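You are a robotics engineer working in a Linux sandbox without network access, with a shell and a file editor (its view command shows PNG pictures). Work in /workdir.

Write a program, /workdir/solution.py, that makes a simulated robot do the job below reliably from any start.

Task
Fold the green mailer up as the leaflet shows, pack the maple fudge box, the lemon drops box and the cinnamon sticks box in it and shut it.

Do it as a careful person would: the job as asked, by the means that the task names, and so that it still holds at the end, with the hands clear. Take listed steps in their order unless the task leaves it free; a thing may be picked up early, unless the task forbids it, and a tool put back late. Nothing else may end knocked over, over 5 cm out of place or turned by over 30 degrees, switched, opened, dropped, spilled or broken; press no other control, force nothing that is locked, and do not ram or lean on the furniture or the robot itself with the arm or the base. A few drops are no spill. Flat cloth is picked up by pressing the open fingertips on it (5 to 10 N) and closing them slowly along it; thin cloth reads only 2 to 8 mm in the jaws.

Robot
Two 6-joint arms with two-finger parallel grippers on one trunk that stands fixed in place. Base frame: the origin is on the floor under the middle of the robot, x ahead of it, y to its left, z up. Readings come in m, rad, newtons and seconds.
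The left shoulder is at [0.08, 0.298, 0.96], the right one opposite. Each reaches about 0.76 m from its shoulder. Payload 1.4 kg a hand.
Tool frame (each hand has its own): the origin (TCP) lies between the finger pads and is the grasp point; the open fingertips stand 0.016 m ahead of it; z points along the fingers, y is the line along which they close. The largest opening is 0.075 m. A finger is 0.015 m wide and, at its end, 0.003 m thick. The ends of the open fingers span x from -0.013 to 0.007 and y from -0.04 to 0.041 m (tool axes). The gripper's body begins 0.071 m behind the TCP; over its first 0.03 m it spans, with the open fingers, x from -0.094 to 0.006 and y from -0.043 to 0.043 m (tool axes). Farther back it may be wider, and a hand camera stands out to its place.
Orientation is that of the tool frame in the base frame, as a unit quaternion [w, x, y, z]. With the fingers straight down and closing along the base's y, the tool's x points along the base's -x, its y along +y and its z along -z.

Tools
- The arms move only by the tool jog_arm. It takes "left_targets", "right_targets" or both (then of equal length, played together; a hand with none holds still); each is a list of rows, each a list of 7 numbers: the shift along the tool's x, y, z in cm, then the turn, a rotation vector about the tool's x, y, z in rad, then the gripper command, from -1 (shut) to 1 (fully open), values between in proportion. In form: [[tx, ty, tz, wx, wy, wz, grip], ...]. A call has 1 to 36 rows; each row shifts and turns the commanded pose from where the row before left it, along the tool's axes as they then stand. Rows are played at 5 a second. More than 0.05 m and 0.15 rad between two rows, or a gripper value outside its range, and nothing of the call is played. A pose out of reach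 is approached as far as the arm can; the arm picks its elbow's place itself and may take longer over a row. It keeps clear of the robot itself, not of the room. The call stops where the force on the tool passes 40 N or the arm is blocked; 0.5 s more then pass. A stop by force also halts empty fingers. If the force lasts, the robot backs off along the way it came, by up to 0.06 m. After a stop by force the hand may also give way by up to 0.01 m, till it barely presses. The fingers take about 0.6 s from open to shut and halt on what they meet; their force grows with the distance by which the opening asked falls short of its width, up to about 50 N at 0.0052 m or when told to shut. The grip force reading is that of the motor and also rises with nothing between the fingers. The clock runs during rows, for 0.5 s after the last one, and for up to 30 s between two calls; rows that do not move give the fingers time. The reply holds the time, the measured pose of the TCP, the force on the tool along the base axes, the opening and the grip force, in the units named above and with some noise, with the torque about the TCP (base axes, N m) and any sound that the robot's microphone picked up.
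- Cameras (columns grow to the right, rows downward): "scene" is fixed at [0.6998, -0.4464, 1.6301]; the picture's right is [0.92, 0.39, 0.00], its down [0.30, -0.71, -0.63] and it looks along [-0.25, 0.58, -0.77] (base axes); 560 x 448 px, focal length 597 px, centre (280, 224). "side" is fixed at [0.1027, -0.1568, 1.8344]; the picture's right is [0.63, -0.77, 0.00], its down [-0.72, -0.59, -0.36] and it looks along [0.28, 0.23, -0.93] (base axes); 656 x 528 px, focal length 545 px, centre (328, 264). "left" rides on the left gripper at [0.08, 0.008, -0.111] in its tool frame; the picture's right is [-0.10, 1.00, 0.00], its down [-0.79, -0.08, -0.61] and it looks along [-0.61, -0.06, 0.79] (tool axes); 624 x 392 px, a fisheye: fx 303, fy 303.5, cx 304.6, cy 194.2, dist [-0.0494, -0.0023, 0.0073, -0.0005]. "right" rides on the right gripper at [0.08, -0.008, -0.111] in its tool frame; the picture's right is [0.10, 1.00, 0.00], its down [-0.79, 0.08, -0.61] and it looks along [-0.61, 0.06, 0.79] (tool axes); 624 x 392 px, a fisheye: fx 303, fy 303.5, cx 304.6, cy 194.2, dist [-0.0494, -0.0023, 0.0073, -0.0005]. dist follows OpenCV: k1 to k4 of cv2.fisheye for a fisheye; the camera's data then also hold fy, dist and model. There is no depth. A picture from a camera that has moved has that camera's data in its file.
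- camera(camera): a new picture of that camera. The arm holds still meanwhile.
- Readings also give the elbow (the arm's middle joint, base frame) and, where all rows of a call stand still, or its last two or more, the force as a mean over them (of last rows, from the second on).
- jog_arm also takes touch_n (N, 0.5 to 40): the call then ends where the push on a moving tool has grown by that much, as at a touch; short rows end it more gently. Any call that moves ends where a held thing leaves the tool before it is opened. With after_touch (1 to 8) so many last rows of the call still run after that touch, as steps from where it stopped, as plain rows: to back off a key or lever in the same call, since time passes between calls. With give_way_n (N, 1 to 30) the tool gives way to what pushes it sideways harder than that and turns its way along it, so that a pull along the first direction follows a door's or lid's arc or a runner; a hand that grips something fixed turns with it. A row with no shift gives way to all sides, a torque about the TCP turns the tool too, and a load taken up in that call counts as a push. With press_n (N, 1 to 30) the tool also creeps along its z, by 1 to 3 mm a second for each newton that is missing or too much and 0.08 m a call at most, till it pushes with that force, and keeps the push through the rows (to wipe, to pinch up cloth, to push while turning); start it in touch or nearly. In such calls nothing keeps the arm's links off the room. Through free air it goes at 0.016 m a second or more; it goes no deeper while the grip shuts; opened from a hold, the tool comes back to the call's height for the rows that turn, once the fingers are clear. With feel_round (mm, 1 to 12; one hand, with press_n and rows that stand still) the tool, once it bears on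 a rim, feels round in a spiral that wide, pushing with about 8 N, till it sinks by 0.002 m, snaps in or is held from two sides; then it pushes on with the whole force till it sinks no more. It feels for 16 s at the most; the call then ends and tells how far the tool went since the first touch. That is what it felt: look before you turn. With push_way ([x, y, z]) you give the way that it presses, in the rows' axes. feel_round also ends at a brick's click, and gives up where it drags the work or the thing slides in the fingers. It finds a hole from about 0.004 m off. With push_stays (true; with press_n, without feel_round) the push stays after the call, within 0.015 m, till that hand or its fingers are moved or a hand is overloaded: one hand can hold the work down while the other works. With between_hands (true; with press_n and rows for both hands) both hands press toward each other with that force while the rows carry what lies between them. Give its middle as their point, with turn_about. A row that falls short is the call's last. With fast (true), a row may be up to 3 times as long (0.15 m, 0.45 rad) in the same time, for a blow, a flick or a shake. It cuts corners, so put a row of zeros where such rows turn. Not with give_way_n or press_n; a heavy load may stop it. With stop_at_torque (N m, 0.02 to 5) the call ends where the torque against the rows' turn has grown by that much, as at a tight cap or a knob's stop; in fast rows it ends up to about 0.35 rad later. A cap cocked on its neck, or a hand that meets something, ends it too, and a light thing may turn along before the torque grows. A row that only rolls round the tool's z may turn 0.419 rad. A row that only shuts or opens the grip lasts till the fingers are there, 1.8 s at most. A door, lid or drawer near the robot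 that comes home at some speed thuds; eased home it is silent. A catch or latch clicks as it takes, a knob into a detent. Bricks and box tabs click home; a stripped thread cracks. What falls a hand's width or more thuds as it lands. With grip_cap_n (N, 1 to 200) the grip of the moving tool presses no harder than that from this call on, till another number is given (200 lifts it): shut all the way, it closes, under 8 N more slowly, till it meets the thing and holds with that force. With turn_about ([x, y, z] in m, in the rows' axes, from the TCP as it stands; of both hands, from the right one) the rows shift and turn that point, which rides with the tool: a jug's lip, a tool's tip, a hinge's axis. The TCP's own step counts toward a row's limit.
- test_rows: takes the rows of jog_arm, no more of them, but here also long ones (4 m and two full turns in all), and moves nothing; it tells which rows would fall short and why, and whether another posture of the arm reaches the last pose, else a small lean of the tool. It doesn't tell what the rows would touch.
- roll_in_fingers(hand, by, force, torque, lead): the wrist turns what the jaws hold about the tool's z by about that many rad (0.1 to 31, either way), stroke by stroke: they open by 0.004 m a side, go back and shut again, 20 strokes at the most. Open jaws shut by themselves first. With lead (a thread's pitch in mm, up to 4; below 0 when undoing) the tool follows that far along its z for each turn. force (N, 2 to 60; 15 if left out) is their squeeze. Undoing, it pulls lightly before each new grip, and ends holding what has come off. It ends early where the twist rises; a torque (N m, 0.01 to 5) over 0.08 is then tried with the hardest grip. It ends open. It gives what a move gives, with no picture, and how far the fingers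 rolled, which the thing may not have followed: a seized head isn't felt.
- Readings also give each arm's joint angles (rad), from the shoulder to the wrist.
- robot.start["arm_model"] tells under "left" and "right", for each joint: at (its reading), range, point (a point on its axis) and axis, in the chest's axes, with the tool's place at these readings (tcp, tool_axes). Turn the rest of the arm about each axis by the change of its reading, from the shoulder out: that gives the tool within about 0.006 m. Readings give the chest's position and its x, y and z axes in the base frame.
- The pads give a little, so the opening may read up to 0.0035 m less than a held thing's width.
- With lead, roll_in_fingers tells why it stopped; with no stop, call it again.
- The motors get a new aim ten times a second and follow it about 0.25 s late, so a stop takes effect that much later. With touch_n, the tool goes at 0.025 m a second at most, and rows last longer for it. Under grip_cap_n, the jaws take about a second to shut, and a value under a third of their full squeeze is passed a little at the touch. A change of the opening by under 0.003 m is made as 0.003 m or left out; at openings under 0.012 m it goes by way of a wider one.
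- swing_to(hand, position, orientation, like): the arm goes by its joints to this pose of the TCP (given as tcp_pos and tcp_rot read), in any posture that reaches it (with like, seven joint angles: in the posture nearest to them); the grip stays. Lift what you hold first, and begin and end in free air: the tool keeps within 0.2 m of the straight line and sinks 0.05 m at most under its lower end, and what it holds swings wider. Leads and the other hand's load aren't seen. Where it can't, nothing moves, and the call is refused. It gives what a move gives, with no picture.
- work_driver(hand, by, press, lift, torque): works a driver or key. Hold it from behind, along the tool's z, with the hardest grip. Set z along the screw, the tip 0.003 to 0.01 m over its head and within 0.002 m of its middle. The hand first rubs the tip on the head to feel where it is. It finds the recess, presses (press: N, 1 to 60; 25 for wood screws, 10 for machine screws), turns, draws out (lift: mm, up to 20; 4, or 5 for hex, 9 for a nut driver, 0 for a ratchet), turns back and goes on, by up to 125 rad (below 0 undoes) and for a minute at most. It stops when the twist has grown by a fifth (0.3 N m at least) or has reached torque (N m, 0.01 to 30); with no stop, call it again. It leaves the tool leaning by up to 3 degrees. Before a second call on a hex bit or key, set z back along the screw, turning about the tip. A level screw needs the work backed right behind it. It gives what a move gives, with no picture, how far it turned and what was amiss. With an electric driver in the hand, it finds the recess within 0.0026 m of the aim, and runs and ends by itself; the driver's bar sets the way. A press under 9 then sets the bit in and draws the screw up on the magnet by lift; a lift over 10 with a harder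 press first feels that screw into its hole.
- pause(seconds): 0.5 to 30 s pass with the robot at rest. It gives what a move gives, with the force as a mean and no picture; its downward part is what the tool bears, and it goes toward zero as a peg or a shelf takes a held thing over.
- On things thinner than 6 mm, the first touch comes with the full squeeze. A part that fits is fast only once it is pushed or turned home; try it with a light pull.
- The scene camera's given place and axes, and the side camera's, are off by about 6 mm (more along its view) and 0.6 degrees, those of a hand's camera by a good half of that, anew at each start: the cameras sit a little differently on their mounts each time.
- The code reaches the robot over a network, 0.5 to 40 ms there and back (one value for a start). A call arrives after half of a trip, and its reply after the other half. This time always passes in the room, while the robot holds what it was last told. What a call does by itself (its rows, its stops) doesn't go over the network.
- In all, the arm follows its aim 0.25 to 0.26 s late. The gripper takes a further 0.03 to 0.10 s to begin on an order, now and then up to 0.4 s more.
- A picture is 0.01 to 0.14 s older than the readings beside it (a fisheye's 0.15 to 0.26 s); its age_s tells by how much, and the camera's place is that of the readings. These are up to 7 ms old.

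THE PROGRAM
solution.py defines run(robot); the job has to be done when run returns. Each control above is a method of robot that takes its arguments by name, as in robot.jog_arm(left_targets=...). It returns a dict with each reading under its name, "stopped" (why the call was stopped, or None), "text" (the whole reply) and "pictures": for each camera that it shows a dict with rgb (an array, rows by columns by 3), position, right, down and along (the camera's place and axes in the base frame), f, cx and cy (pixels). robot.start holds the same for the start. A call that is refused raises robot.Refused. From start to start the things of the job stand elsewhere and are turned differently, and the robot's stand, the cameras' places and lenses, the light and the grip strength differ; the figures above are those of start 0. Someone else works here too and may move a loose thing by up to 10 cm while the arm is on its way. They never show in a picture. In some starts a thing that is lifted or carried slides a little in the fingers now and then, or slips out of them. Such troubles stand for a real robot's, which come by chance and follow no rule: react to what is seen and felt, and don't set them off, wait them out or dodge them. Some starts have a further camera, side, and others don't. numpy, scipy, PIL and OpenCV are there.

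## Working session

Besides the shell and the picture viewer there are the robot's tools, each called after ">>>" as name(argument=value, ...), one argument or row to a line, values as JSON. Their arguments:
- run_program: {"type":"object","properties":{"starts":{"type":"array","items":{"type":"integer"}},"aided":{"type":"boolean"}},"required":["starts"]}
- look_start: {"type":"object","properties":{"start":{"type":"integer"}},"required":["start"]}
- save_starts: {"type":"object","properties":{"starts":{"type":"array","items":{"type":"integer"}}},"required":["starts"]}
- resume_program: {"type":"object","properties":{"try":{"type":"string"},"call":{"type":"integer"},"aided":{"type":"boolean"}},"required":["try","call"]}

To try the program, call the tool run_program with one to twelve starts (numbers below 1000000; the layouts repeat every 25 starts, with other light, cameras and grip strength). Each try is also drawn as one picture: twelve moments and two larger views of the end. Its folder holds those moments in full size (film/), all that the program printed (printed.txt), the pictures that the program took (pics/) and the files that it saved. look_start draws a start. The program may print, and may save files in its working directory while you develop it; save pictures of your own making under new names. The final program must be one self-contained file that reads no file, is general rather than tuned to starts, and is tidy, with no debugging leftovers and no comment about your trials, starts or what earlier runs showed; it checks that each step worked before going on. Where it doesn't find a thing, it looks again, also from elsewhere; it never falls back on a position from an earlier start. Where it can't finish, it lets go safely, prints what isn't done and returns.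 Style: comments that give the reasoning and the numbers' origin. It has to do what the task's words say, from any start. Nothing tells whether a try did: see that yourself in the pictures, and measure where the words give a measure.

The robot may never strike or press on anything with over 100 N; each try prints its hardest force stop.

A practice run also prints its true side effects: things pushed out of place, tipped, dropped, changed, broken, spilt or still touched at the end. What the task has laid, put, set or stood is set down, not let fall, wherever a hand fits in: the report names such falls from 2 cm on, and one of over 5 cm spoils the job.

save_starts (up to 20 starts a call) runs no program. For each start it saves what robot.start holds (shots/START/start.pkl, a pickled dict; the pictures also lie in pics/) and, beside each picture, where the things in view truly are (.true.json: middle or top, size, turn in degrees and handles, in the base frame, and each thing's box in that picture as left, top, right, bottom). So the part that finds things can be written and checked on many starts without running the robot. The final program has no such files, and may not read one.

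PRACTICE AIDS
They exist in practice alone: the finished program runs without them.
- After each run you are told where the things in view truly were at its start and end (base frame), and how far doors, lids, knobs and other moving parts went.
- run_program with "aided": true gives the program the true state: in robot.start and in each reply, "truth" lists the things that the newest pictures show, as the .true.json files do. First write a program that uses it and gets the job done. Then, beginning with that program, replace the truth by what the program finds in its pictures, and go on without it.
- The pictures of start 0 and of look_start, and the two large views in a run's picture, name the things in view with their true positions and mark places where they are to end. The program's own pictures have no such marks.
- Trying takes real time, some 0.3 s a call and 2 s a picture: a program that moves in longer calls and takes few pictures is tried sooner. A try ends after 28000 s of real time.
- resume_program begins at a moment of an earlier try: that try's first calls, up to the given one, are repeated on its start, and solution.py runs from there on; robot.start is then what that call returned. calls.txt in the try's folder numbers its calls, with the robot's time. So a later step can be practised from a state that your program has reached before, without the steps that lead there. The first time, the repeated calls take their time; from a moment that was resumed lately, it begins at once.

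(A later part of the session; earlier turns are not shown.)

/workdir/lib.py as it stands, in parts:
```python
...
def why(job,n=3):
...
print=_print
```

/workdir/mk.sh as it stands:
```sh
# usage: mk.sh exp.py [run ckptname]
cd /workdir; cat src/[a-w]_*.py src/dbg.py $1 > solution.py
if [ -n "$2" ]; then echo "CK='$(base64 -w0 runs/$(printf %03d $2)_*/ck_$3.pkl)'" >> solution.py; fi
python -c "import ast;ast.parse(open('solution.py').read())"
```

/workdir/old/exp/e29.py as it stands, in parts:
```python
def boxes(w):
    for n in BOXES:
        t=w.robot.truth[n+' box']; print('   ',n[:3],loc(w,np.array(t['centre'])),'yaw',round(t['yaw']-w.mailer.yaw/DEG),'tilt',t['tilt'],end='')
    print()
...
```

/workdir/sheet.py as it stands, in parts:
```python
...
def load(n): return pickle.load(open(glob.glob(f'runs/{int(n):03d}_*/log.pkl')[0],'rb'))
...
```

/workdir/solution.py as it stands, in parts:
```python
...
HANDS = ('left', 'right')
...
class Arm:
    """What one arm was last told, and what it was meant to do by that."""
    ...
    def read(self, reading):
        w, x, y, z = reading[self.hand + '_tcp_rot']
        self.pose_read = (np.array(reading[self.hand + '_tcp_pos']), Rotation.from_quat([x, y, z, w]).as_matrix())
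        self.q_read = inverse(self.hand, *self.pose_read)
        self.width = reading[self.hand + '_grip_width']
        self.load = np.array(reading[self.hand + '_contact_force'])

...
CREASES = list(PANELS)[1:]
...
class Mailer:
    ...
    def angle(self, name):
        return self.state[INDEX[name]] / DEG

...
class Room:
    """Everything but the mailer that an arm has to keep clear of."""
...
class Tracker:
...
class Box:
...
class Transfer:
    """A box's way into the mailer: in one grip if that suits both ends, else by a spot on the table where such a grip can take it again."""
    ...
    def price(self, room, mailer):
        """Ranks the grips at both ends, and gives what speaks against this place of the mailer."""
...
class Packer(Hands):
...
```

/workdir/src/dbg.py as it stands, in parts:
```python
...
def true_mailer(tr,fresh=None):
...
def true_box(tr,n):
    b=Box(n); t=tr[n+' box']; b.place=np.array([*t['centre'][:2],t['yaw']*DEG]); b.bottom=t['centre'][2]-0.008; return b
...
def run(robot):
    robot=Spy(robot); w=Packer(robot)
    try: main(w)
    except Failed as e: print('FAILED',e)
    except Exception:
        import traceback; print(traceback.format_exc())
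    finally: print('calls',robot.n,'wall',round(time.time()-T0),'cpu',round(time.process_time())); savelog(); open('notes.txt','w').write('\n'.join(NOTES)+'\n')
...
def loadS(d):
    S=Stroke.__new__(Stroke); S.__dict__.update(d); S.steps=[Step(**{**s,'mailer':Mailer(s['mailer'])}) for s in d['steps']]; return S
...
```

```bash
cd /workdir && cat src/dbg.py x_run.py lib.py off.py sheet.py t18.py; ls runs/060_start8 | head -50
```

```text
import pickle
np.set_printoptions(precision=3, suppress=True, linewidth=200, formatter={'float':lambda v:f'{v:.4g}' if abs(v)>1e-4 else '0'})
LOG=[]; PREV={}
class Spy:
    def __init__(s,robot): s.robot=robot; s.start=robot.start; s.Refused=robot.Refused; s.last=robot.start; s.truth={}; s.note(robot.start); s.n=0; s.keys=set()
    def note(s,r):
        for t in r.get('truth') or []: s.truth[t['name']]=t
    def __getattr__(s,k):
        f=getattr(s.robot,k)
        def g(**kw):
            r=f(**kw); s.note(r); s.n+=1
            for a in r:
                if a not in s.start and a not in s.keys and a not in('taken','left_mean force','right_mean force') and not any(x in a for x in('allow a turn','stopped in','out of reach','stops so far')): say('  KEY',s.n,a[:60],str(r[a])[:80]); s.keys.update([a] if 'mean' in a or a in('stopped','text') else [])
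            if 'left_tcp_pos' in r: s.last={a:b for a,b in r.items() if a not in('pictures','truth','text')}
            LOG.append(dict(call=k,n=s.n,kw=kw if k=='camera' else None,r=s.last,truth=dict(s.truth),fresh=[t['name'] for t in r.get('truth') or []],pic=r['pictures'][kw['camera']] if k=='camera' else None,text=r.get('text','')[-300:] if k!='camera' else ''))
            return r
        return g
    def ang(s): return {k[13:]:t['now'] for k,t in s.truth.items() if 'now' in t and abs(t['now'])>0.3}
    def frame(s):
        m=s.truth['green mailer']; return np.array([*m['centre'][:2],0.75]),turn([0,0,m['yaw']*DEG])
def savelog(): pickle.dump(LOG,open('log.pkl','wb'))
def tname(n):
    s={'L':'left ','R':'right '}.get(n[-1],''); n=n[:-2] if s else n
    return 'green mailer '+s+{'front':'front wall','back':'back wall','tuck':'tuck flap','wing':'lid wing','outer':'outer wall','top':'wall top','inner':'inner wall'}.get(n,n)
def true_mailer(tr,fresh=None):
    m=tr['green mailer']; st=np.zeros(6+len(CREASES)); st[:2]=m['centre'][:2]; st[5]=m['yaw']*DEG
    for n in CREASES:
        if tname(n) in tr: st[INDEX[n]]=tr[tname(n)]['now']*DEG
    if fresh:
        ax=turn(st[5]*Z); get=lambda n,k:np.array(tr[tname(n)][k]); has=lambda n:tname(n) in fresh
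        def el(n,sg):
            a=ax.T@get(n,'axis')*(-SIDES[n[-1]]); a=a*sg; return np.arctan2(a[2],a[1]*sg)
        for wall,sg in(('back',1),('front',-1)):
            for sd in 'LR':
                if not has(wall) and has(f'{wall} ear {sd}'): st[INDEX[wall]]=el(f'{wall} ear {sd}',sg)
        if not(has('back') or has('back ear L') or has('back ear R')) and has('lid'):
            a=ax.T@(get('lid','pivot')-[*st[:2],TABLE+.0015]); st[INDEX['back']]=np.arctan2(a[2],a[1]-.0566)
        for sd in 'LR':
            if not has('lid') and has('wing '+sd): st[INDEX['lid']]=(el('wing '+sd,1)+1)%(2*np.pi)-1-st[INDEX['back']]
        for n in ('front','back','lid'):
            if not has(n): tr[tname(n)]={**tr.get(tname(n),{}),'now':round(st[INDEX[n]]/DEG,1)}
        M=Mailer(st); A=[];B=[]
        for n in CREASES:
            if tname(n) in fresh:
                P=PANELS[n]; R,t=M.frames[n]; v=t+R@(P.crease+P.axis*dot(P.middle-P.crease,P.axis))
                if n[:-2] in('outer','top','inner') or n in('front','back','lid','tuck'): A.append(v[:2]-st[:2]); B.append(np.array(tr[tname(n)]['pivot'][:2])-st[:2])
        if A:
            A=np.array(A);B=np.array(B); st[5]+=np.sum(A[:,0]*B[:,1]-A[:,1]*B[:,0])/(np.sum(A*A)+0.004)
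    return Mailer(st)
def tm(robot): return true_mailer(robot.truth,LOG[-1]['fresh'] if LOG else [t['name'] for t in robot.start.get('truth') or []])
def angs(robot):
    t=tm(robot); fr=LOG[-1]['fresh'] if LOG else []; ab=lambda n:n.replace('front ear ','fe').replace('back ear ','be').replace(' ','')
    ch=[n for n in CREASES if abs(t.angle(n)-PREV.get(n,0))>1.5]; PREV.update({n:t.angle(n) for n in ch})
    return ' '.join(f"{ab(n)}{'=' if tname(n) in fr else '~'}{t.angle(n):.0f}" for n in ch)+(f" TILT{robot.truth['green mailer']['tilt']}" if robot.truth['green mailer']['tilt']>1 else '')
def cmp(w,tag=''):
    t=tm(w.robot); m=w.mailer; fr=LOG[-1]['fresh']
    print(tag,'n',w.robot.n,'pose err',((m.state[:2]-t.state[:2])*1000).round(1),round((m.yaw-t.yaw)/DEG,1),{n:(round(t.angle(n),1),round(m.angle(n),1)) for n in CREASES if tname(n) in fr and abs(m.angle(n)-t.angle(n))>1.5})
def sync(w,pose=True):
    t=tm(w.robot)
    fr=LOG[-1]['fresh'] if LOG else [x['name'] for x in w.robot.start.get('truth') or []]
    for n in CREASES: w.eyes.expect({n:t.angle(n)},0.5 if tname(n) in fr else 4)
    if pose:
        for k,s in ((0,0.0007),(1,0.0007),(5,0.003)): w.eyes.reset(k,t.state[k],s)
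def loc(w,p): m=w.mailer; return (m.axes.T@(p-m.origin)*1000).round(1)
NOTES=[]
def say(*a):
    NOTES.append(' '.join(map(str,a)))
_print=print
def print(*a,**k):
    say(*a)
    if str(a[0]).startswith(('While','FAILED','Trace','calls','Not','The')): _print(*a,**k)
def _note(w,tag,stroke,step):
    A=w.arms[stroke.hand]; ax=turn(stroke.place[2]*Z); extra=[]
    if 'green mailer' in w.robot.truth:
        t=tm(w.robot); m=w.mailer; extra=[angs(w.robot),*(['moved',mv.round(0)] if np.abs(mv:=np.r_[loc(w,t.origin)[:2],(t.yaw-m.yaw)/DEG]).max()>1.5 else [])]
    say(f'  {w.robot.n} {tag}: off',(-ax.T@w.miss(stroke,step)*1000).round(0),*(['rot',ro.round(0)] if np.abs(ro:=ax.T@turn_of(A.pose()[1]@stroke.pose(step)[1].T)/DEG).max()>2.5 else []),*(['w',round(A.width*1000,1)] if A.width>0.0005 else []),'F',(ax.T@A.load).round(0),*(['Ft',ft.round(0)] if np.abs(ft:=ax.T@np.linalg.solve(jacobian(stroke.hand,A.q_read).T,A.trim*STIFFNESS)[:3]).max()>2.5 else []),*extra)
Worker.note=_note
_views=Worker.views
def _v(w,cameras):
    V=_views(w,cameras); import sys
    for v,l in zip(V,LOG[-len(V):]):
        l['ctx']=dict(by=[sys._getframe(k).f_code.co_name for k in (1,2,3)],arms={h:dict(a.__dict__) for h,a in w.arms.items()},state=w.eyes.state.copy(),spread=w.eyes.spread.astype(np.float32),held=w.holder and w.holder.hand,info=getattr(w,'info',None))
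    return V
Worker.views=_v
def true_box(tr,n):
    b=Box(n); t=tr[n+' box']; b.place=np.array([*t['centre'][:2],t['yaw']*DEG]); b.bottom=t['centre'][2]-0.008; return b
def snap(w,*c):
    for n in c or ('scene',): w.picture(n)
def ckpt(w,name,**extra):
    d=dict(arms={h:dict(a.__dict__) for h,a in w.arms.items()},eyes={k:v for k,v in w.eyes.__dict__.items() if k!='arms'},room=dict(w.room.__dict__),truth=w.robot.truth,n=w.robot.n,extra=extra,
           boxes=[dict(b.__dict__) for b in w.boxes],holder=w.holder and saveS(w.holder),w={k:v for k,v in w.__dict__.items() if k not in('robot','arms','eyes','room','reply','seen','boxes','holder')})
    pickle.dump(d,open(f'ck_{name}.pkl','wb')); say('CKPT',name,'call',w.robot.n,'clock',w.reply.get('clock'),'wall',round(time.time()-T0))
CK=None; T0=time.time()
def restore(w):
    import base64
    d=pickle.loads(base64.b64decode(CK))
    for h,a in w.arms.items(): a.__dict__.update(d['arms'][h])
    for b,x in zip(w.boxes,d['boxes']): b.__dict__.update(x)
    w.eyes.__dict__.update(d['eyes']); w.room.__dict__.update(d['room']); w.__dict__.update(d['w']); w.robot.truth={**d['truth'],**w.robot.truth}; w.robot.n=d['n']; w.holder=d['holder'] and loadS(d['holder'])
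    return d['extra']
def run(robot):
    robot=Spy(robot); w=Packer(robot)
    try: main(w)
    except Failed as e: print('FAILED',e)
    except Exception:
        import traceback; print(traceback.format_exc())
    finally: print('calls',robot.n,'wall',round(time.time()-T0),'cpu',round(time.process_time())); savelog(); open('notes.txt','w').write('\n'.join(NOTES)+'\n')
def whole(w,until=None):
    T=[('survey',w.survey),('calib',w.calibrate)]
    for s,folds in (('F',FRONT),('A',WALLS),('B',RIGHT_SIDE),('C',None),('D',LID)):
        if folds:
            T+=[(s,lambda f=folds:w.make_room_for(f))]+[(f'{s}{k}',lambda f=f,l=folds[k+1:]:w.make(f,l)) for k,f in enumerate(folds)]+[(s+'r',w.release)]
        else: T+=[(s,lambda:w.relocate(packing_places(w.room,w.mailer,w.boxes)))]+[(f'C{k}',lambda k=k:w.pack(w.boxes[k],k)) for k in range(3)]
    T+=[('end',lambda:[w.park(h) for h in HANDS])]
    at=restore(w)['at'] if CK else 'survey'
    for name,f in T[[n for n,_ in T].index(at):]:
        ckpt(w,name,at=name)
        if name==until: break
        f()
def saveS(S):
    return dict(hand=S.hand,R=S.R,tip=S.tip,shift=S.shift,place=S.place,score=S.score,steps=[{**vars(s),'mailer':s.mailer.state,'against':None} for s in S.steps])
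def loadS(d):
    S=Stroke.__new__(Stroke); S.__dict__.update(d); S.steps=[Step(**{**s,'mailer':Mailer(s['mailer'])}) for s in d['steps']]; return S
VERBOSE=False
def need(ok):
    if not ok: raise Failed('need')
def verr(w,st):
    t=tm(w.robot); m=Mailer(st[MAILER]); fr=LOG[-1]['fresh']; ab=lambda n:n.replace('front ear ','fe').replace('back ear ','be').replace(' ','')
    return str(((m.place-t.place)*[1e3,1e3,1/DEG]).round())+' '+' '.join(f"{ab(n)}:{t.angle(n):.0f}>{m.angle(n):.0f}" for n in CREASES if abs(t.angle(n)-m.angle(n))>4 and tname(n) in fr and n[:3]!='top')
def judged(w,k,f,main):
    if w.robot.truth: say(f"   {w.robot.n} see{k} {f.found.sum()}/{len(f.found)}{'' if f.matches else ' NO'}{'' if all(map(f.sure_of,main)) else ' ??'}",[f'{n} {f.state[INDEX[n]]/DEG:.0f}' for n in main],verr(w,f.state),'|',angs(w.robot))
    else: say(f"   {w.robot.n} see{k} {f.found.sum()}/{len(f.found)}{'' if f.matches else ' NO'}{'' if all(map(f.sure_of,main)) else ' ??'}",[f'{n} {f.state[INDEX[n]]/DEG:.0f}' for n in main])
def aimed(w,box,score,p):
    if not w.robot.truth: return
    b=true_box(w.robot.truth,box.name); say('     aim',round(score,2),((p-b.place)[:2]*1000).round(1),round(((p[2]-b.place[2])/DEG+90)%180-90,1))
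Watcher.judged,Watcher.aimed=judged,aimed
_check,_inspect,_locate=Watcher.check,Watcher.inspect,Watcher.locate
def check(w,views):
    h=views[0].name; rel=lambda:loc(w,w.arms[h].pose()[0]); b=rel(); ok=_check(w,views); say('   look',w.robot.n,h,len(views),'' if ok else 'NO MATCH',(rel()-b).round(0),verr(w,w.eyes.state) if w.robot.truth else ''); return ok
def inspect(w,hand,result):
    w.info=dict(before=w.eyes.state.copy(),result=result); _inspect(w,hand,result); w.info=None
def locate(w,box):
    w.info=dict(box=box.name); _locate(w,box); w.info=None
    if w.robot.truth: b=true_box(w.robot.truth,box.name); say('    ',w.robot.n,box.name,box.packed,'true',loc(w,np.r_[b.place[:2],b.bottom]),round((b.place[2]-w.mailer.yaw)/DEG),'tilt',w.robot.truth[box.name+' box']['tilt'],'err',((box.place-b.place)[:2]*1000).round())
Watcher.check,Watcher.inspect,Watcher.locate=check,inspect,locate
def main(w): whole(w)
import glob as _g
for _f in sorted(_g.glob('/workdir/src/[a-w]_*.py'))+['/workdir/src/dbg.py']: exec(compile(open(_f).read(),_f,'exec'))
from tt import truth,start
from sheet import load,sheet
def overlay(view,M,k=2):
    im=cv2.resize(view.data['rgb'],None,fx=k,fy=k,interpolation=cv2.INTER_CUBIC); e=Edges(view,M)
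    o,fd=e.find(view,np.full(len(e.far),3.0))
    for u,f,g in zip(e.pixels,e.kind,fd): cv2.circle(im,(int((u[0]+.5)*k),int((u[1]+.5)*k)),2 if g else 3,[(255,0,255),(255,255,0),(0,255,255)][f] if g else (255,0,0),-1)
    return im
_JI=Job.__init__
def _ji(self,steps,options,tips,*a,**k):
    self.all=(options,np.broadcast_to(tips,(len(options),3))); _JI(self,steps,options,tips,*a,**k)
Job.__init__=_ji
def why(job,n=3):
    O,T=job.all; S=np.array([hand_room(*s.pose(O,T),s.opening,s.mailer,s.touch) for s in job.steps]); print('best per step',(S.max(1)*1000).round(0))
    for k in np.argsort(-S.min(0))[:n]:
        print(' z',O[k][:,2].round(2),'x',O[k][:,0].round(2),(S[:,k]*1000).round(0))
        s=job.steps[S[:,k].argmin()]; p,R=s.pose(O[k],T[k]); c=p+HAND_BALLS[:,:3]@R.T; f=finger_points(p,R,s.opening)
        out={}
        for nme in PANELS:
            a=(s.mailer.gap(c,[nme])-HAND_BALLS[:,3]); b=min(s.mailer.gap(f,[nme]).min(),finger_gap((s.mailer.rims([nme])-p)@R,s.opening).min())
            if a.min()<0.008: out[nme+' ball%d'%a.argmin()]=round(a.min()*1000)
            if b<0.004: out[nme]=round(b*1000)
        print('   ',out,'table',round((f[:,2].min()-TABLE)*1000),round(((c[:,2]-HAND_BALLS[:,3]).min()-TABLE)*1000))
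def reach(job,r,hand,P,n=2,rest=None):
    "per step: joint room (rad) and clearance (mm) of the best options"
    Q=np.array([inverse(hand,*to_room(P,p,R)) for p,R in job.poses]); J=joint_room(Q)
    C=np.array([r.clearance(hand,q,s.opening,rest,s.mailer,P) for q,s in zip(Q,job.steps)])
    for k in np.argsort(-C.min(0))[:n]:
        i=C[:,k].argmin(); print(hand,'z',job.options[k][:,2].round(2),'x',job.options[k][:,0].round(2),(C[:,k]*1000).round(0),'q',Q[i,k].round(2))
print=_print
from lib import *
import sys
def arms_of(l):
    A={}
    for h,d in l['ctx']['arms'].items(): a=Arm.__new__(Arm); a.__dict__.update(d); A[h]=a
    return A
def tracker_of(l):
    A=arms_of(l); t=Tracker(A); t.state=l['ctx']['state'].copy(); t.spread=l['ctx']['spread'].astype(float); return t
def view_of(l,t): return View(l['kw']['camera'],l['pic'],t.arms,t.state)
def truth_of(l): return true_mailer({k:dict(v) for k,v in l['truth'].items()},l['fresh'])
def pics(run): return [l for l in load(run) if l['pic'] is not None and 'ctx' in l]
import pickle,sys,numpy as np,cv2,glob
def load(n): return pickle.load(open(glob.glob(f'runs/{int(n):03d}_*/log.pkl')[0],'rb'))
def sheet(ims,cols,out,w=624,h=392):
    ims=[cv2.resize(i,(w,h),interpolation=cv2.INTER_AREA) if i.shape[:2]!=(h,w) else i for i in ims]
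    ims+=[np.zeros_like(ims[0])]*(-len(ims)%cols)
    cv2.imwrite(out,np.vstack([np.hstack(ims[r:r+cols]) for r in range(0,len(ims),cols)])[...,::-1])
if __name__=='__main__':
    L=[l for l in load(sys.argv[1]) if l['pic'] is not None]; print([(k,l['kw']['camera']) for k,l in enumerate(L)])
    idx=list(map(int,sys.argv[2:])) or range(len(L))
    sheet([cv2.putText(L[i]['pic']['rgb'].copy(),f"{i}:{L[i]['n']}",(4,20),0,0.6,(255,255,0),2) for i in idx],3 if len(idx)>4 else 2,'v/s.png')
from off import *
L=load(sys.argv[1]); P=[l for l in L if 'ctx' in l and l['n']<int(sys.argv[2])][-1]; A=arms_of(P)
for l in L:
    if int(sys.argv[2])<=l['n']<=int(sys.argv[3]):
        M=truth_of(l); out={}
        for h in HANDS: A[h].read(l['r'])
        h=sys.argv[4]; a=A[h]; p,R=a.pose(); c,r=arm_balls(h,a.joints()); f=finger_points(p,R,a.width); rail=p+RAIL_POINTS@R.T
        for n in PANELS:
            g=M.gap(c,[n])-r; b=min(M.gap(f,[n]).min(),finger_gap((M.rims([n])-p)@R,a.width).min()); ra=box_gap((M.rims([n])-p)@R,*RAIL).min()
            if g.min()<.012: out[n+' b%d'%g.argmin()]=round(g.min()*1000)
            if b<.008: out[n+' f']=round(b*1000)
            if ra<.012: out[n+' rail']=round(ra*1000)
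        o=A[other(h)]; B=arm_bulk(o.hand,o.joints(),o.width); Bm=arm_bulk(h,a.joints(),a.width); D=cdist(Bm[0],B[0])-Bm[1][:,None]-B[1]
        print(l['n'],(M.axes.T@a.load).round(0),(M.axes.T@o.load).round(0),(M.axes.T@np.array(l['r'][h+'_torque'])).round(1),out,'other',round(D.min()*1000),np.unravel_index(D.argmin(),D.shape),'table',round((f[:,2].min()-TABLE)*1000),'trunk',round((Room().gap(c)-r)[:-2].min()*1000),a.q_read.round(2))
calls.txt
ck_A.pkl
ck_A0.pkl
ck_A1.pkl
ck_A10.pkl
ck_A2.pkl
ck_A3.pkl
ck_A4.pkl
ck_A5.pkl
ck_A6.pkl
ck_A7.pkl
ck_A8.pkl
ck_A9.pkl
ck_Ar.pkl
ck_B.pkl
ck_B0.pkl
ck_B1.pkl
ck_B2.pkl
ck_Br.pkl
ck_C.pkl
ck_C0.pkl
ck_F.pkl
ck_F0.pkl
ck_Fr.pkl
ck_calib.pkl
ck_survey.pkl
film
film.png
log.pkl
notes.txt
pics
printed.txt
solution.py
```

```bash
cd /workdir && python - <<'E'
import re
s=open('sheet.py').read()
s=s.replace("def load(n): return pickle.load(open(glob.glob(f'runs/{int(n):03d}_*/log.pkl')[0],'rb'))",
"def rdir(n):\n    a,*b=str(n).split(':'); return glob.glob(f'/workdir/runs/{int(a):03d}_start{b[0] if b else \"*\"}')[0]\ndef load(n): return pickle.load(open(rdir(n)+'/log.pkl','rb'))")
open('sheet.py','w').write(s)
s=open('lib.py').read()
s=s.replace("from sheet import load,sheet","from sheet import load,sheet,rdir")
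s+='''
def fromck(run,name):
    d=pickle.load(open(f'{rdir(run)}/ck_{name}.pkl','rb')); w=Packer.__new__(Packer); w.arms={}
    for h,x in d['arms'].items(): a=Arm.__new__(Arm); a.__dict__.update(x); w.arms[h]=a
    w.eyes=Tracker(w.arms); w.eyes.__dict__.update(d['eyes']); w.room=Room(); w.room.__dict__.update(d['room']); w.__dict__.update(d['w'])
    w.boxes=[]
    for x in d['boxes']: b=Box(x['name']); b.__dict__.update(x); w.boxes.append(b)
    w.holder=d['holder'] and loadS(d['holder']); w.truth=d['truth']; return w
'''
open('lib.py','w').write(s)
open('mk.sh','w').write('''# usage: mk.sh exp.py [run[:start] ckptname]
cd /workdir; cat src/[a-w]_*.py src/dbg.py $1 > solution.py
if [ -n "$2" ]; then D=$(python -c "from sheet import rdir;print(rdir('$2'))"); echo "CK='$(base64 -w0 $D/ck_$3.pkl)'" >> solution.py; grep "CKPT $3 " $D/notes.txt; fi
python -c "import ast;ast.parse(open('solution.py').read())"
''')
E
cat > t19.py <<'E'
from lib import *
w=fromck(sys.argv[1] if 'sys' in dir() else __import__('sys').argv[1],'C')
m=w.mailer; print(m.place,{n:round(m.angle(n)) for n in CREASES})
t=true_mailer(w.truth); print(t.place,{n:round(t.angle(n)) for n in CREASES})
for k,b in w.room.blocks.items(): print(k,b[0],b[2],b[3])
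for b in w.boxes: print(b.name,b.place,b.bottom,b.packed,true_box(w.truth,b.name).place)
print(w.room.edge,w.room.cleared)
for lv,b in enumerate(w.boxes):
    T=Transfer(m,b,lv); print(b.name,len(T.fetch.kept),len(T.stack.kept),T.price(w.room,m),{h:(T.fetching[h].max(),T.stacking[h].max()) for h in HANDS})
    if not len(T.stack.kept): why(T.stack)
E
OMP_NUM_THREADS=1 python t19.py 60:8; OMP_NUM_THREADS=1 python t19.py 60:0
```

```text
[0.3947 0.1738 -1.459] {'front': 89, 'back': 89, 'lid': -35, 'tuck': 1, 'front ear L': 90, 'back ear L': 90, 'wing L': 2, 'outer L': 90, 'top L': 79, 'inner L': 101, 'front ear R': 90, 'back ear R': 90, 'wing R': -1, 'outer R': 90, 'top R': 79, 'inner R': 101}
[0.402 0.177 -1.431] {'front': 89, 'back': 89, 'lid': -36, 'tuck': 0, 'front ear L': 90, 'back ear L': 90, 'wing L': 1, 'outer L': 90, 'top L': 81, 'inner L': 98, 'front ear R': 90, 'back ear R': 90, 'wing R': -2, 'outer R': 90, 'top R': 81, 'inner R': 99}
leaflet [0.7204 0.3275 0.75] [-0.222 -0.008 0] [0.222 0.12 0.31]
board [0.6424 -0.03846 0.75] [-0.078 -0.133 0] [0.078 0.133 0.016]
maple fudge [0.5844 -0.1005 0.75] [-0.0575 -0.026 0] [0.0575 0.026 0.016]
lemon drops [0.6464 -0.03446 0.75] [-0.05 -0.027 0] [0.05 0.027 0.016]
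cinnamon sticks [0.7044 0.02954 0.766] [-0.054 -0.0225 0] [0.054 0.0225 0.016]
maple fudge [0.5844 -0.1005 2.409] 0.75 False [0.584 -0.102 -0.7679]
lemon drops [0.6464 -0.03446 2.304] 0.75 False [0.643 -0.035 -0.7854]
cinnamon sticks [0.7044 0.02954 2.304] 0.766 False [0.706 0.027 -0.7854]
(array([0.2748, 0.06194, 0.75]), array([0.7071, 0.7071, 0])) [0.4004 0.1875 -0.7613]
maple fudge 322 70 1.012 {'left': (np.float64(-1.0), np.float64(0.004000697171704961)), 'right': (np.float64(-1.0), np.float64(-0.0038683005698203457))}
lemon drops 322 146 1.012 {'left': (np.float64(-1.0), np.float64(0.009303129434675348)), 'right': (np.float64(-1.0), np.float64(0.004380583967351826))}
cinnamon sticks 336 212 1.012 {'left': (np.float64(-1.0), np.float64(0.012)), 'right': (np.float64(-1.0), np.float64(0.0106))}
[0.3151 0.2048 -1.277] {'front': 89, 'back': 89, 'lid': -31, 'tuck': 1, 'front ear L': 90, 'back ear L': 90, 'wing L': 2, 'outer L': 89, 'top L': 79, 'inner L': 101, 'front ear R': 90, 'back ear R': 90, 'wing R': -2, 'outer R': 90, 'top R': 79, 'inner R': 101}
[0.327 0.208 -1.239] {'front': 90, 'back': 89, 'lid': -32, 'tuck': 0, 'front ear L': 90, 'back ear L': 90, 'wing L': 1, 'outer L': 90, 'top L': 79, 'inner L': 100, 'front ear R': 90, 'back ear R': 90, 'wing R': -2, 'outer R': 90, 'top R': 80, 'inner R': 100}
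leaflet [0.6068 0.4265 0.75] [-0.222 -0.008 0] [0.222 0.12 0.31]
board [0.5938 -0.001502 0.75] [-0.078 -0.133 0] [0.078 0.133 0.016]
maple fudge [0.5418 -0.0635 0.75] [-0.0575 -0.026 0] [0.0575 0.026 0.016]
lemon drops [0.6018 0.002498 0.75] [-0.05 -0.027 0] [0.05 0.027 0.016]
cinnamon sticks [0.6558 0.0625 0.766] [-0.054 -0.0225 0] [0.054 0.0225 0.016]
maple fudge [0.5418 -0.0635 2.374] 0.75 False [0.546 -0.062 -0.7854]
lemon drops [0.6018 0.002498 2.409] 0.75 False [0.608 0 -0.7854]
cinnamon sticks [0.6558 0.0625 2.339] 0.766 False [0.67 0.062 -0.7854]
(array([0.1815, 0.1316, 0.75]), array([0.6947, 0.7193, 0])) [0.3118 0.2665 -0.6222]
maple fudge 322 70 0.020890025391679244 {'left': (np.float64(-1.0), np.float64(0.0037835202421772807)), 'right': (np.float64(-0.0028900253916792455), np.float64(-0.0028297795144359393))}
lemon drops 322 146 1.012 {'left': (np.float64(-1.0), np.float64(0.00926059241867009)), 'right': (np.float64(-1.0), np.float64(0.005838233601802226))}
cinnamon sticks 336 211 0.010599999999999877 {'left': (np.float64(0.0014000000000001234), np.float64(0.012)), 'right': (np.float64(-1.0), np.float64(0.0108))}
```

```bash
cd /workdir && cat src/l_watch.py src/f_things.py
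```

```text
# ------------------------------------------------------------------ looking
FIXED = ('scene', 'side')
# High postures from which the hands' cameras sweep the table: azimuth and wrist pitch of the left arm.
LOOK_ROUND = [((0.5, 1.3), (-0.4, 1.3)), ((1.1, 1.1), (0.05, 0.9))]


class Watcher(Worker):
    """Keeps track of where things are."""

    def __init__(self, robot):
        super().__init__(robot)
        self.boxes = [Box(name) for name in BOXES]

    def look_round(self, postures):
        views = []
        for hand, s in zip(HANDS, (1, -1)):
            self.park(other(hand))
            for azimuth, pitch in postures:
                self.travel(hand, np.r_[s * azimuth, PARK[hand][1:3], pitch, 0, 0])
                views += self.views([hand])
            self.park(hand)
        return self.views(FIXED) + views

    def adopt(self, views, reach, yaws):
        """Searches each view for the mailer, and fits them one by one, the clearest first. Gives those that fit."""
        finds = [find_mailer([view], self.mailer, reach, yaws) for view in views]
        order, fitting = np.argsort([-score for score, _ in finds]), []
        for k, value, size in zip((0, 1, 5), finds[order[0]][1], (0.02, 0.02, 0.1)):
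            self.eyes.reset(k, value, size)
        for k in order:
            fit = self.eyes.fit([views[k]])
            if fit.matches and fit.found.sum() > 40:
                self.eyes.accept(fit.state, fit.spread)
                fitting.append(views[k])
        for view in views:
            view.place(self.eyes.state)
        return fitting

    def survey(self):
        """Finds the blank, the leaflet, the boxes on their board and the table's edge."""
        views = []
        self.eyes.reset(0, 0.4, 0.4)    # the middle of what the arms can reach
        for postures in LOOK_ROUND:
            views += self.look_round(postures)
            if len(self.adopt(views, 0.45, np.arange(-180, 180, 8) * DEG)) < 2:
                continue
            mailer = self.mailer
            seen, leaflet = find_leaflet(views, mailer)
            _, near, _ = max((find_box(views, box, mailer.place, 0.55, [ON_BOARD]) for box in self.boxes[1:]), key=lambda found: found[0])
            _, board = find_board(views, near)
            finds = [find_box(views, box, board, 0.16, [ON_BOARD, TABLE]) for box in self.boxes]
            print('survey', round(seen, 2), [round(f[0], 2) for f in finds])    #D
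            if min(seen, *(score for score, _, _ in finds)) > 0.6:
                break
        else:
            raise Failed('the mailer, its leaflet or a box is not to be seen')
        half = np.array([*BOARD[:2], 0]) / 2 + [0.003, 0.003, 0]
        self.room.blocks.update(leaflet=leaflet_block(leaflet), board=(np.r_[board[:2], TABLE], axes_of(board), -half, half + BOARD[2] * Z))
        for box, (_, place, bottom) in zip(self.boxes, finds):
            self.put(box, place, bottom)
        # the board lies square to the table, and the leaflet faces the front edge
        self.room.edge = find_table_edge(views, mailer, board[2] + np.pi * round((leaflet[2] - board[2]) / np.pi))
        self.room.cleared = mailer.place

    def put(self, box, place, bottom):
        box.place, box.bottom = place, bottom
        self.room.blocks[box.name] = box.block()
        if box.packed:
            del self.room.blocks[box.name]

    def calibrate(self):
        """Close views of the flat blank tell each camera's seat on its hand, and how far the joints are from their readings."""
        for hand in HANDS:
            seated = False
            for x, y, spare in ((0, 60, False), (0, 130, True), (0, 0, True), (-110, -60, False), (110, -60, False)):
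                if not (seated and spare) and self.view_from([hand], self.mailer.at(x, y, 0), [0.2, 0.23], *(() if x else (-0.1, 0.015))):
                    views = self.views([hand])
                    seated = seated or self.eyes.fit_fingers(views[0])
                    if not self.check(views):
                        self.inspect(hand, {})
            print('fingers', hand, seated)    #D
            self.park(hand)

    def check(self, views):
        """Corrects the arms and the mailer by pictures, if they show it about where it should be."""
        self.eyes.loosen(0.0007, 0.2)
        fit = self.eyes.fit(views)
        if fit.matches:
            self.eyes.accept(fit.state, fit.spread)
        return fit.matches

    def aim(self, stroke):
        """Has a look from where the hand is, and aims its stroke anew."""
        views = self.views([stroke.hand])
        seen = self.check(views) or self.check(views + self.views(FIXED))
        if not seen or np.abs((self.mailer.place - stroke.place) / [0.015, 0.015, 0.08]).max() > 1:
            raise Moved('the mailer is not where it was')
        stroke.place = self.mailer.place

    def take(self, stroke):
        self.begin(stroke)
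        self.aim(stroke)

    def judge(self, views, result):
        """The best fit among the shapes between the last known one and that which a stroke should have left."""
        before, fits = {name: self.mailer.angle(name) for name in result}, []
        span = max([abs(result[name] - before[name]) for name in result], default=0)
        for share in np.linspace(1, 0, 1 + int(np.ceil(span / 22))):
            guess = self.eyes.fork()
            for name in result:
                size = 0.5 if name.startswith('top') else np.clip(abs(result[name] - before[name]) / 2, 4, 10)
                guess.expect({name: before[name] + share * (result[name] - before[name])}, size)
            guess.rest(self.holder)
            fits.append(guess.fit(views))
            fits[-1].score += 5 * (share == 1)    # most strokes do what they should
            if fits[0].matches and all(map(fits[0].sure_of, list(result)[:1])):
                break
        return max(fits, key=lambda fit: fit.score)

    def inspect(self, hand, result):
        """Sees how the mailer stands after a stroke: first from where the hand is, then from better places."""
        self.eyes.stir(result)
        known, main, best = self.eyes, list(result)[:1], None
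        for k, aim in enumerate((None, 0.2, 0.45, 0.05)):
            if best:
                self.eyes = known.fork()    # the arm goes round the likeliest shape
                self.eyes.state[MAILER] = best.state[MAILER] if best.matches else self.mailer.bent(result).state
                target = np.mean([self.mailer.on(name, *1000 * PANELS[name].middle) for name in (*main, *main, 'floor')], 0)
                try:
                    hand = self.view_from(self.free_hands(), target, [0.25, 0.3], aim, 0.01) or hand
                finally:
                    self.eyes = known
            if not (best and best.matches):
                fixed = self.views(FIXED)
            views = fixed + self.views([hand])
            best = self.judge(views, result)
            if not best.matches:
                best = max(best, self.find_again(views, result), key=lambda fit: fit.score)
            self.judged(k, best, main)    #D
            if best.matches and (k > 1 or all(map(best.sure_of, main))):
                return self.eyes.accept(best.state, best.spread)
        raise Failed('the mailer is not to be recognised')

    def find_again(self, views, result):
        """Searches as far round the mailer's last place as someone may have moved it."""
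        known, fits = self.eyes, []
        for shape in (known.mailer, known.mailer.bent(result))[:1 + bool(result)]:
            for view in views:
                view.place(known.state)
            self.eyes = known.fork()
            self.eyes.moved_to(find_mailer(views, shape, 0.15, shape.yaw + np.arange(-48, 49, 6) * DEG)[1])
            fits.append(self.judge(views, result))
            self.eyes = known
        return max(fits, key=lambda fit: fit.score)

    def locate(self, box):
        """Looks for a box where it should be, then as far round as it may have been moved, then all over the table."""
        for reach in (0.03, 0.15, 0.5):
            if reach > 0.2:
                views = self.look_round(LOOK_ROUND[0])
            else:
                hand = self.view_from(HANDS, np.r_[box.place[:2], box.bottom], [0.25 + reach / 2, 0.3 + reach / 2], 0.2, 0.02)
                views = self.views([hand, *FIXED])
            on_stack = TABLE + CARD + BOX_HEIGHT * sum(b.packed for b in self.boxes if b is not box)
            score, place, bottom = find_box(views, box, box.place, reach, [box.bottom] if reach < 0.1 else [TABLE, ON_BOARD, on_stack])
            print('   locate', box.name, reach, round(score, 2))    #D
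            if score > 0.5:
                break
        else:
            raise Failed(f'the {box.name} box is not to be seen')
        middle, (origin, axes, low, high) = np.r_[place[:2], TABLE + 0.001], self.room.blocks['board']
        box.packed = box_gap(middle, -TRAY * [0.6, 0.6, 0], TRAY * [0.6, 0.6, 1], self.mailer.origin, self.mailer.axes) < 0
        self.put(box, place, on_stack if box.packed else ON_BOARD if box_gap(middle, low, high, origin, axes) < 0 else TABLE)

    def aim_at(self, box, stroke):
        """Has a look from above a box, and aims the stroke anew."""
        views = self.views([stroke.hand])
        score, place, _ = find_box(views, box, box.place, 0.04, [box.bottom])
        _, place, _ = fit_box(views, box, place, box.bottom)
        place[2] += np.pi * round((stroke.place[2] - place[2]) / np.pi)
        self.aimed(box, score, place)    #D
        if score < 0.5 or np.abs((place - stroke.place) / [0.02, 0.02, 0.2]).max() > 1:
            raise Moved('it is not where it was')
        box.place = stroke.place = place


# ------------------------------------------------- finding things on the table
def sweep(views, images, model, weights, centre, reach, cell, yaws):
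    """Lays a model's points at every place of a grid, and sums the images' weighted values there. Gives the best sum and its place."""
    n, m = int(reach / cell), int(np.linalg.norm(model[:, :2], axis=1).max() / cell) + 1
    grid = centre[:2] + cell * np.mgrid[-n - m:n + m + 1, -n - m:n + m + 1].transpose(1, 2, 0)
    heights, level = np.unique(np.round(model[:, 2] / cell) * cell if np.ptp(model[:, 2]) > 0.02 else model[:, 2], return_inverse=True)
    layers = [sum(view.values(image, np.dstack([grid, np.full(grid.shape[:2], z)])) for view, image in zip(views, images)) for z in heights]
    best = -np.inf, None
    for yaw in yaws:
        cells = m + np.round(model @ turn(yaw * Z).T / cell).astype(int)
        sums = sum(w * layers[k][i:i + 2 * n + 1, j:j + 2 * n + 1] for w, k, (i, j, _) in zip(weights, level, cells))
        i, j = np.unravel_index(sums.argmax(), sums.shape)
        if sums[i, j] > best[0]:
            best = sums[i, j], np.r_[grid[m + i, m + j], yaw]
    return best


def search(views, images, model, weights, centre, reach, cell, yaws):
    _, place = sweep(views, images, model, weights, centre, reach, cell, yaws)
    return sweep(views, images, model, weights, place, 1.5 * cell, cell / 3, place[2] + (yaws[1] - yaws[0]) * np.linspace(-1, 1, 9))


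def contrast(inside, outside):
    """A model that scores 1 for each view in which an image is 1 at some points and -1 at others."""
    return np.vstack([inside, outside]), np.r_[np.full(len(inside), 0.5 / len(inside)), np.full(len(outside), -0.5 / len(outside))]


def outline(length, width, z, step=0.01):
    """Points round a rectangle, and the way outward at each."""
    parts = [(np.c_[np.linspace(-a, a, 2 + int(2 * a / step)), np.full(2 + int(2 * a / step), b)][1:-1] @ turn(k * np.pi / 2 * Z)[:2], k)
             for k, (a, b) in enumerate([(length / 2, width / 2), (width / 2, length / 2)] * 2)]
    return np.vstack([p for p, _ in parts]) + z * Z, np.vstack([0 * p + turn(k * np.pi / 2 * Z)[1] for p, k in parts])


def find_mailer(views, mailer, reach, yaws):
    """Wherever it stands, all of the card must look green."""
    own = mailer.placed()
    model = np.vstack([(0.85 * panel.corners + 0.15 * panel.middle) @ own.frames[name][0].T + own.frames[name][1] for name, panel in PANELS.items()])
    images = [np.clip((view.green - 0.15) / 0.1, -1, 1) for view in views]
    weights = np.full(len(model), 1 / len(model))
    if not own.state[6:].round(1).any():    # round a flat blank, nothing is green
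        ring = np.unique(np.round((RIM[::3, 2:5] + 0.025 * RIM[::3, 8:11]) / 0.01), axis=0) * 0.01 + TABLE * Z
        model, weights = contrast(model, ring[own.gap(ring, PANELS) > 0.015])
    return search(views, images, model, weights, mailer.place, reach, 0.012, yaws)


# The leaflet is 0.42 by 0.3 m and leans back on a stand. It is known by its three rows of green drawings.
LEAFLET_LEAN = turn(-29.3 * DEG * X)


def leaflet_block(place):
    return np.r_[place[:2], TABLE], axes_of(place) @ LEAFLET_LEAN, np.array([-0.222, -0.008, 0]), np.array([0.222, 0.12, 0.31])


def find_leaflet(views, mailer):
    drawings = [[x + dx, 0, z] for x in (-137, -3, 133) for z in (48, 134, 217) for dx in (-12, 12)]
    paper = [[x, 0, z] for x in (-200, -70, 65, 200) for z in (48, 134, 217)] + [[x, 0, 275] for x in (-137, -3, 133)]
    model = contrast(*(np.array(points) / 1000 @ LEAFLET_LEAN.T + TABLE * Z for points in (drawings, paper)))
    images = [np.where(view.green > 0.08, 1 - view.covered(mailer), -1.0 * (np.abs(view.tint) < 0.13)) for view in views]
    return search(views, images, *model, mailer.place, 0.55, 0.015, np.arange(-180, 180, 6) * DEG)


BOARD = (0.15, 0.26, 0.016)    # that the boxes lie on
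ON_BOARD = TABLE + BOARD[2]


def find_board(views, near):
    """It is lighter than the table."""
    images = [np.clip(4 * np.log((view.light + 10) / 135), -1.5, 1.5) for view in views]
    rim, out = outline(*BOARD[:2], ON_BOARD)
    return search(views, images, *contrast(rim - 0.006 * out, rim + 0.008 * out), near, 0.13, 0.006, np.arange(0, 180, 4) * DEG)


def find_table_edge(views, mailer, yaw):
    """A point of the table's front edge, and the way onto the table. Where no edge shows, the table may end right at the blank."""
    along, way, _ = turn(yaw * Z).T
    feet = mailer.origin + ((mailer.rims() - mailer.origin) @ way).min() * way - np.arange(0, 0.12, 0.003)[:, None] * way
    lines = feet[:, None] + np.linspace(-0.3, 0.4, 50)[:, None] * along
    scores = sum(np.mean(view.values(image, lines + 0.008 * way) - view.values(image, lines - 0.008 * way), 1) / 2
                 for view in views for image in [view.like(0.25 + 0.17j, 0.15)])
    return feet[scores.argmax() if scores.max() > 0.25 else 0], way


def box_image(view, box):
    """The boxes' colours are fuller than any wood's (0.65 against 0.4), and their hues tell them apart."""
    full = (view.tint.real + view.tint.imag - 0.54) / 0.13
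    return np.minimum(full, 5 - np.abs(np.angle(view.tint) / DEG - box.hue) / 4).clip(-1, 1)


def find_box(views, box, near, reach, bottoms):
    """By its colour, which must end at its outline. Gives score, place and the height that it lies at."""
    images = [cv2.morphologyEx(box_image(view, box), cv2.MORPH_CLOSE, np.ones((5, 5))) for view in views]    # closes the lettering
    inside = np.array(list(itertools.product(np.linspace(-0.9, 0.9, 11), np.linspace(-0.8, 0.8, 5), [0]))) * box.half
    model, weights = contrast(inside, outline(box.length + 0.018, box.width + 0.018, 0)[0])
    return max(((*search(views, images, model + (z + 0.7 * BOX_HEIGHT) * Z, weights, near, reach, 0.006, np.arange(0, 180, 8) * DEG), z)
                for z in bottoms), key=lambda found: found[0])


def fit_box(views, box, place, bottom):
    """Moves the box's outline onto the edge of its colour. Gives the contrast there, the place and the height."""
    images, (rim, out) = [box_image(view, box) for view in views], outline(box.length, box.width, 0, 0.005)

    def blur(x, gap):
        points, ways = to_room(x[:3] / [1, 1, 0.05], rim + x[3] * Z), out @ turn(x[2] / 0.05 * Z).T
        total = 0
        for view, image in zip(views, images):
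            edge = points + BOX_HEIGHT * Z * (dot(ways, view.eye - points) < 0)[:, None]    # a side that shows has the same colour
            total += 0.5 * np.mean(view.shows(edge) * (view.sample(image, view.project(edge + gap * ways)) - view.sample(image, view.project(edge - gap * ways))))
        return total
    x = np.r_[place * [1, 1, 0.05], bottom]
    for gap in (0.006, 0.003, 0.0015):
        x = minimize(blur, x, (gap,), 'Nelder-Mead', options={'initial_simplex': x + gap * np.vstack([np.eye(4), -np.ones(4) / 4]), 'xatol': 1e-4}).x
    return -blur(x, 0.003), x[:3] / [1, 1, 0.05], x[3]
```

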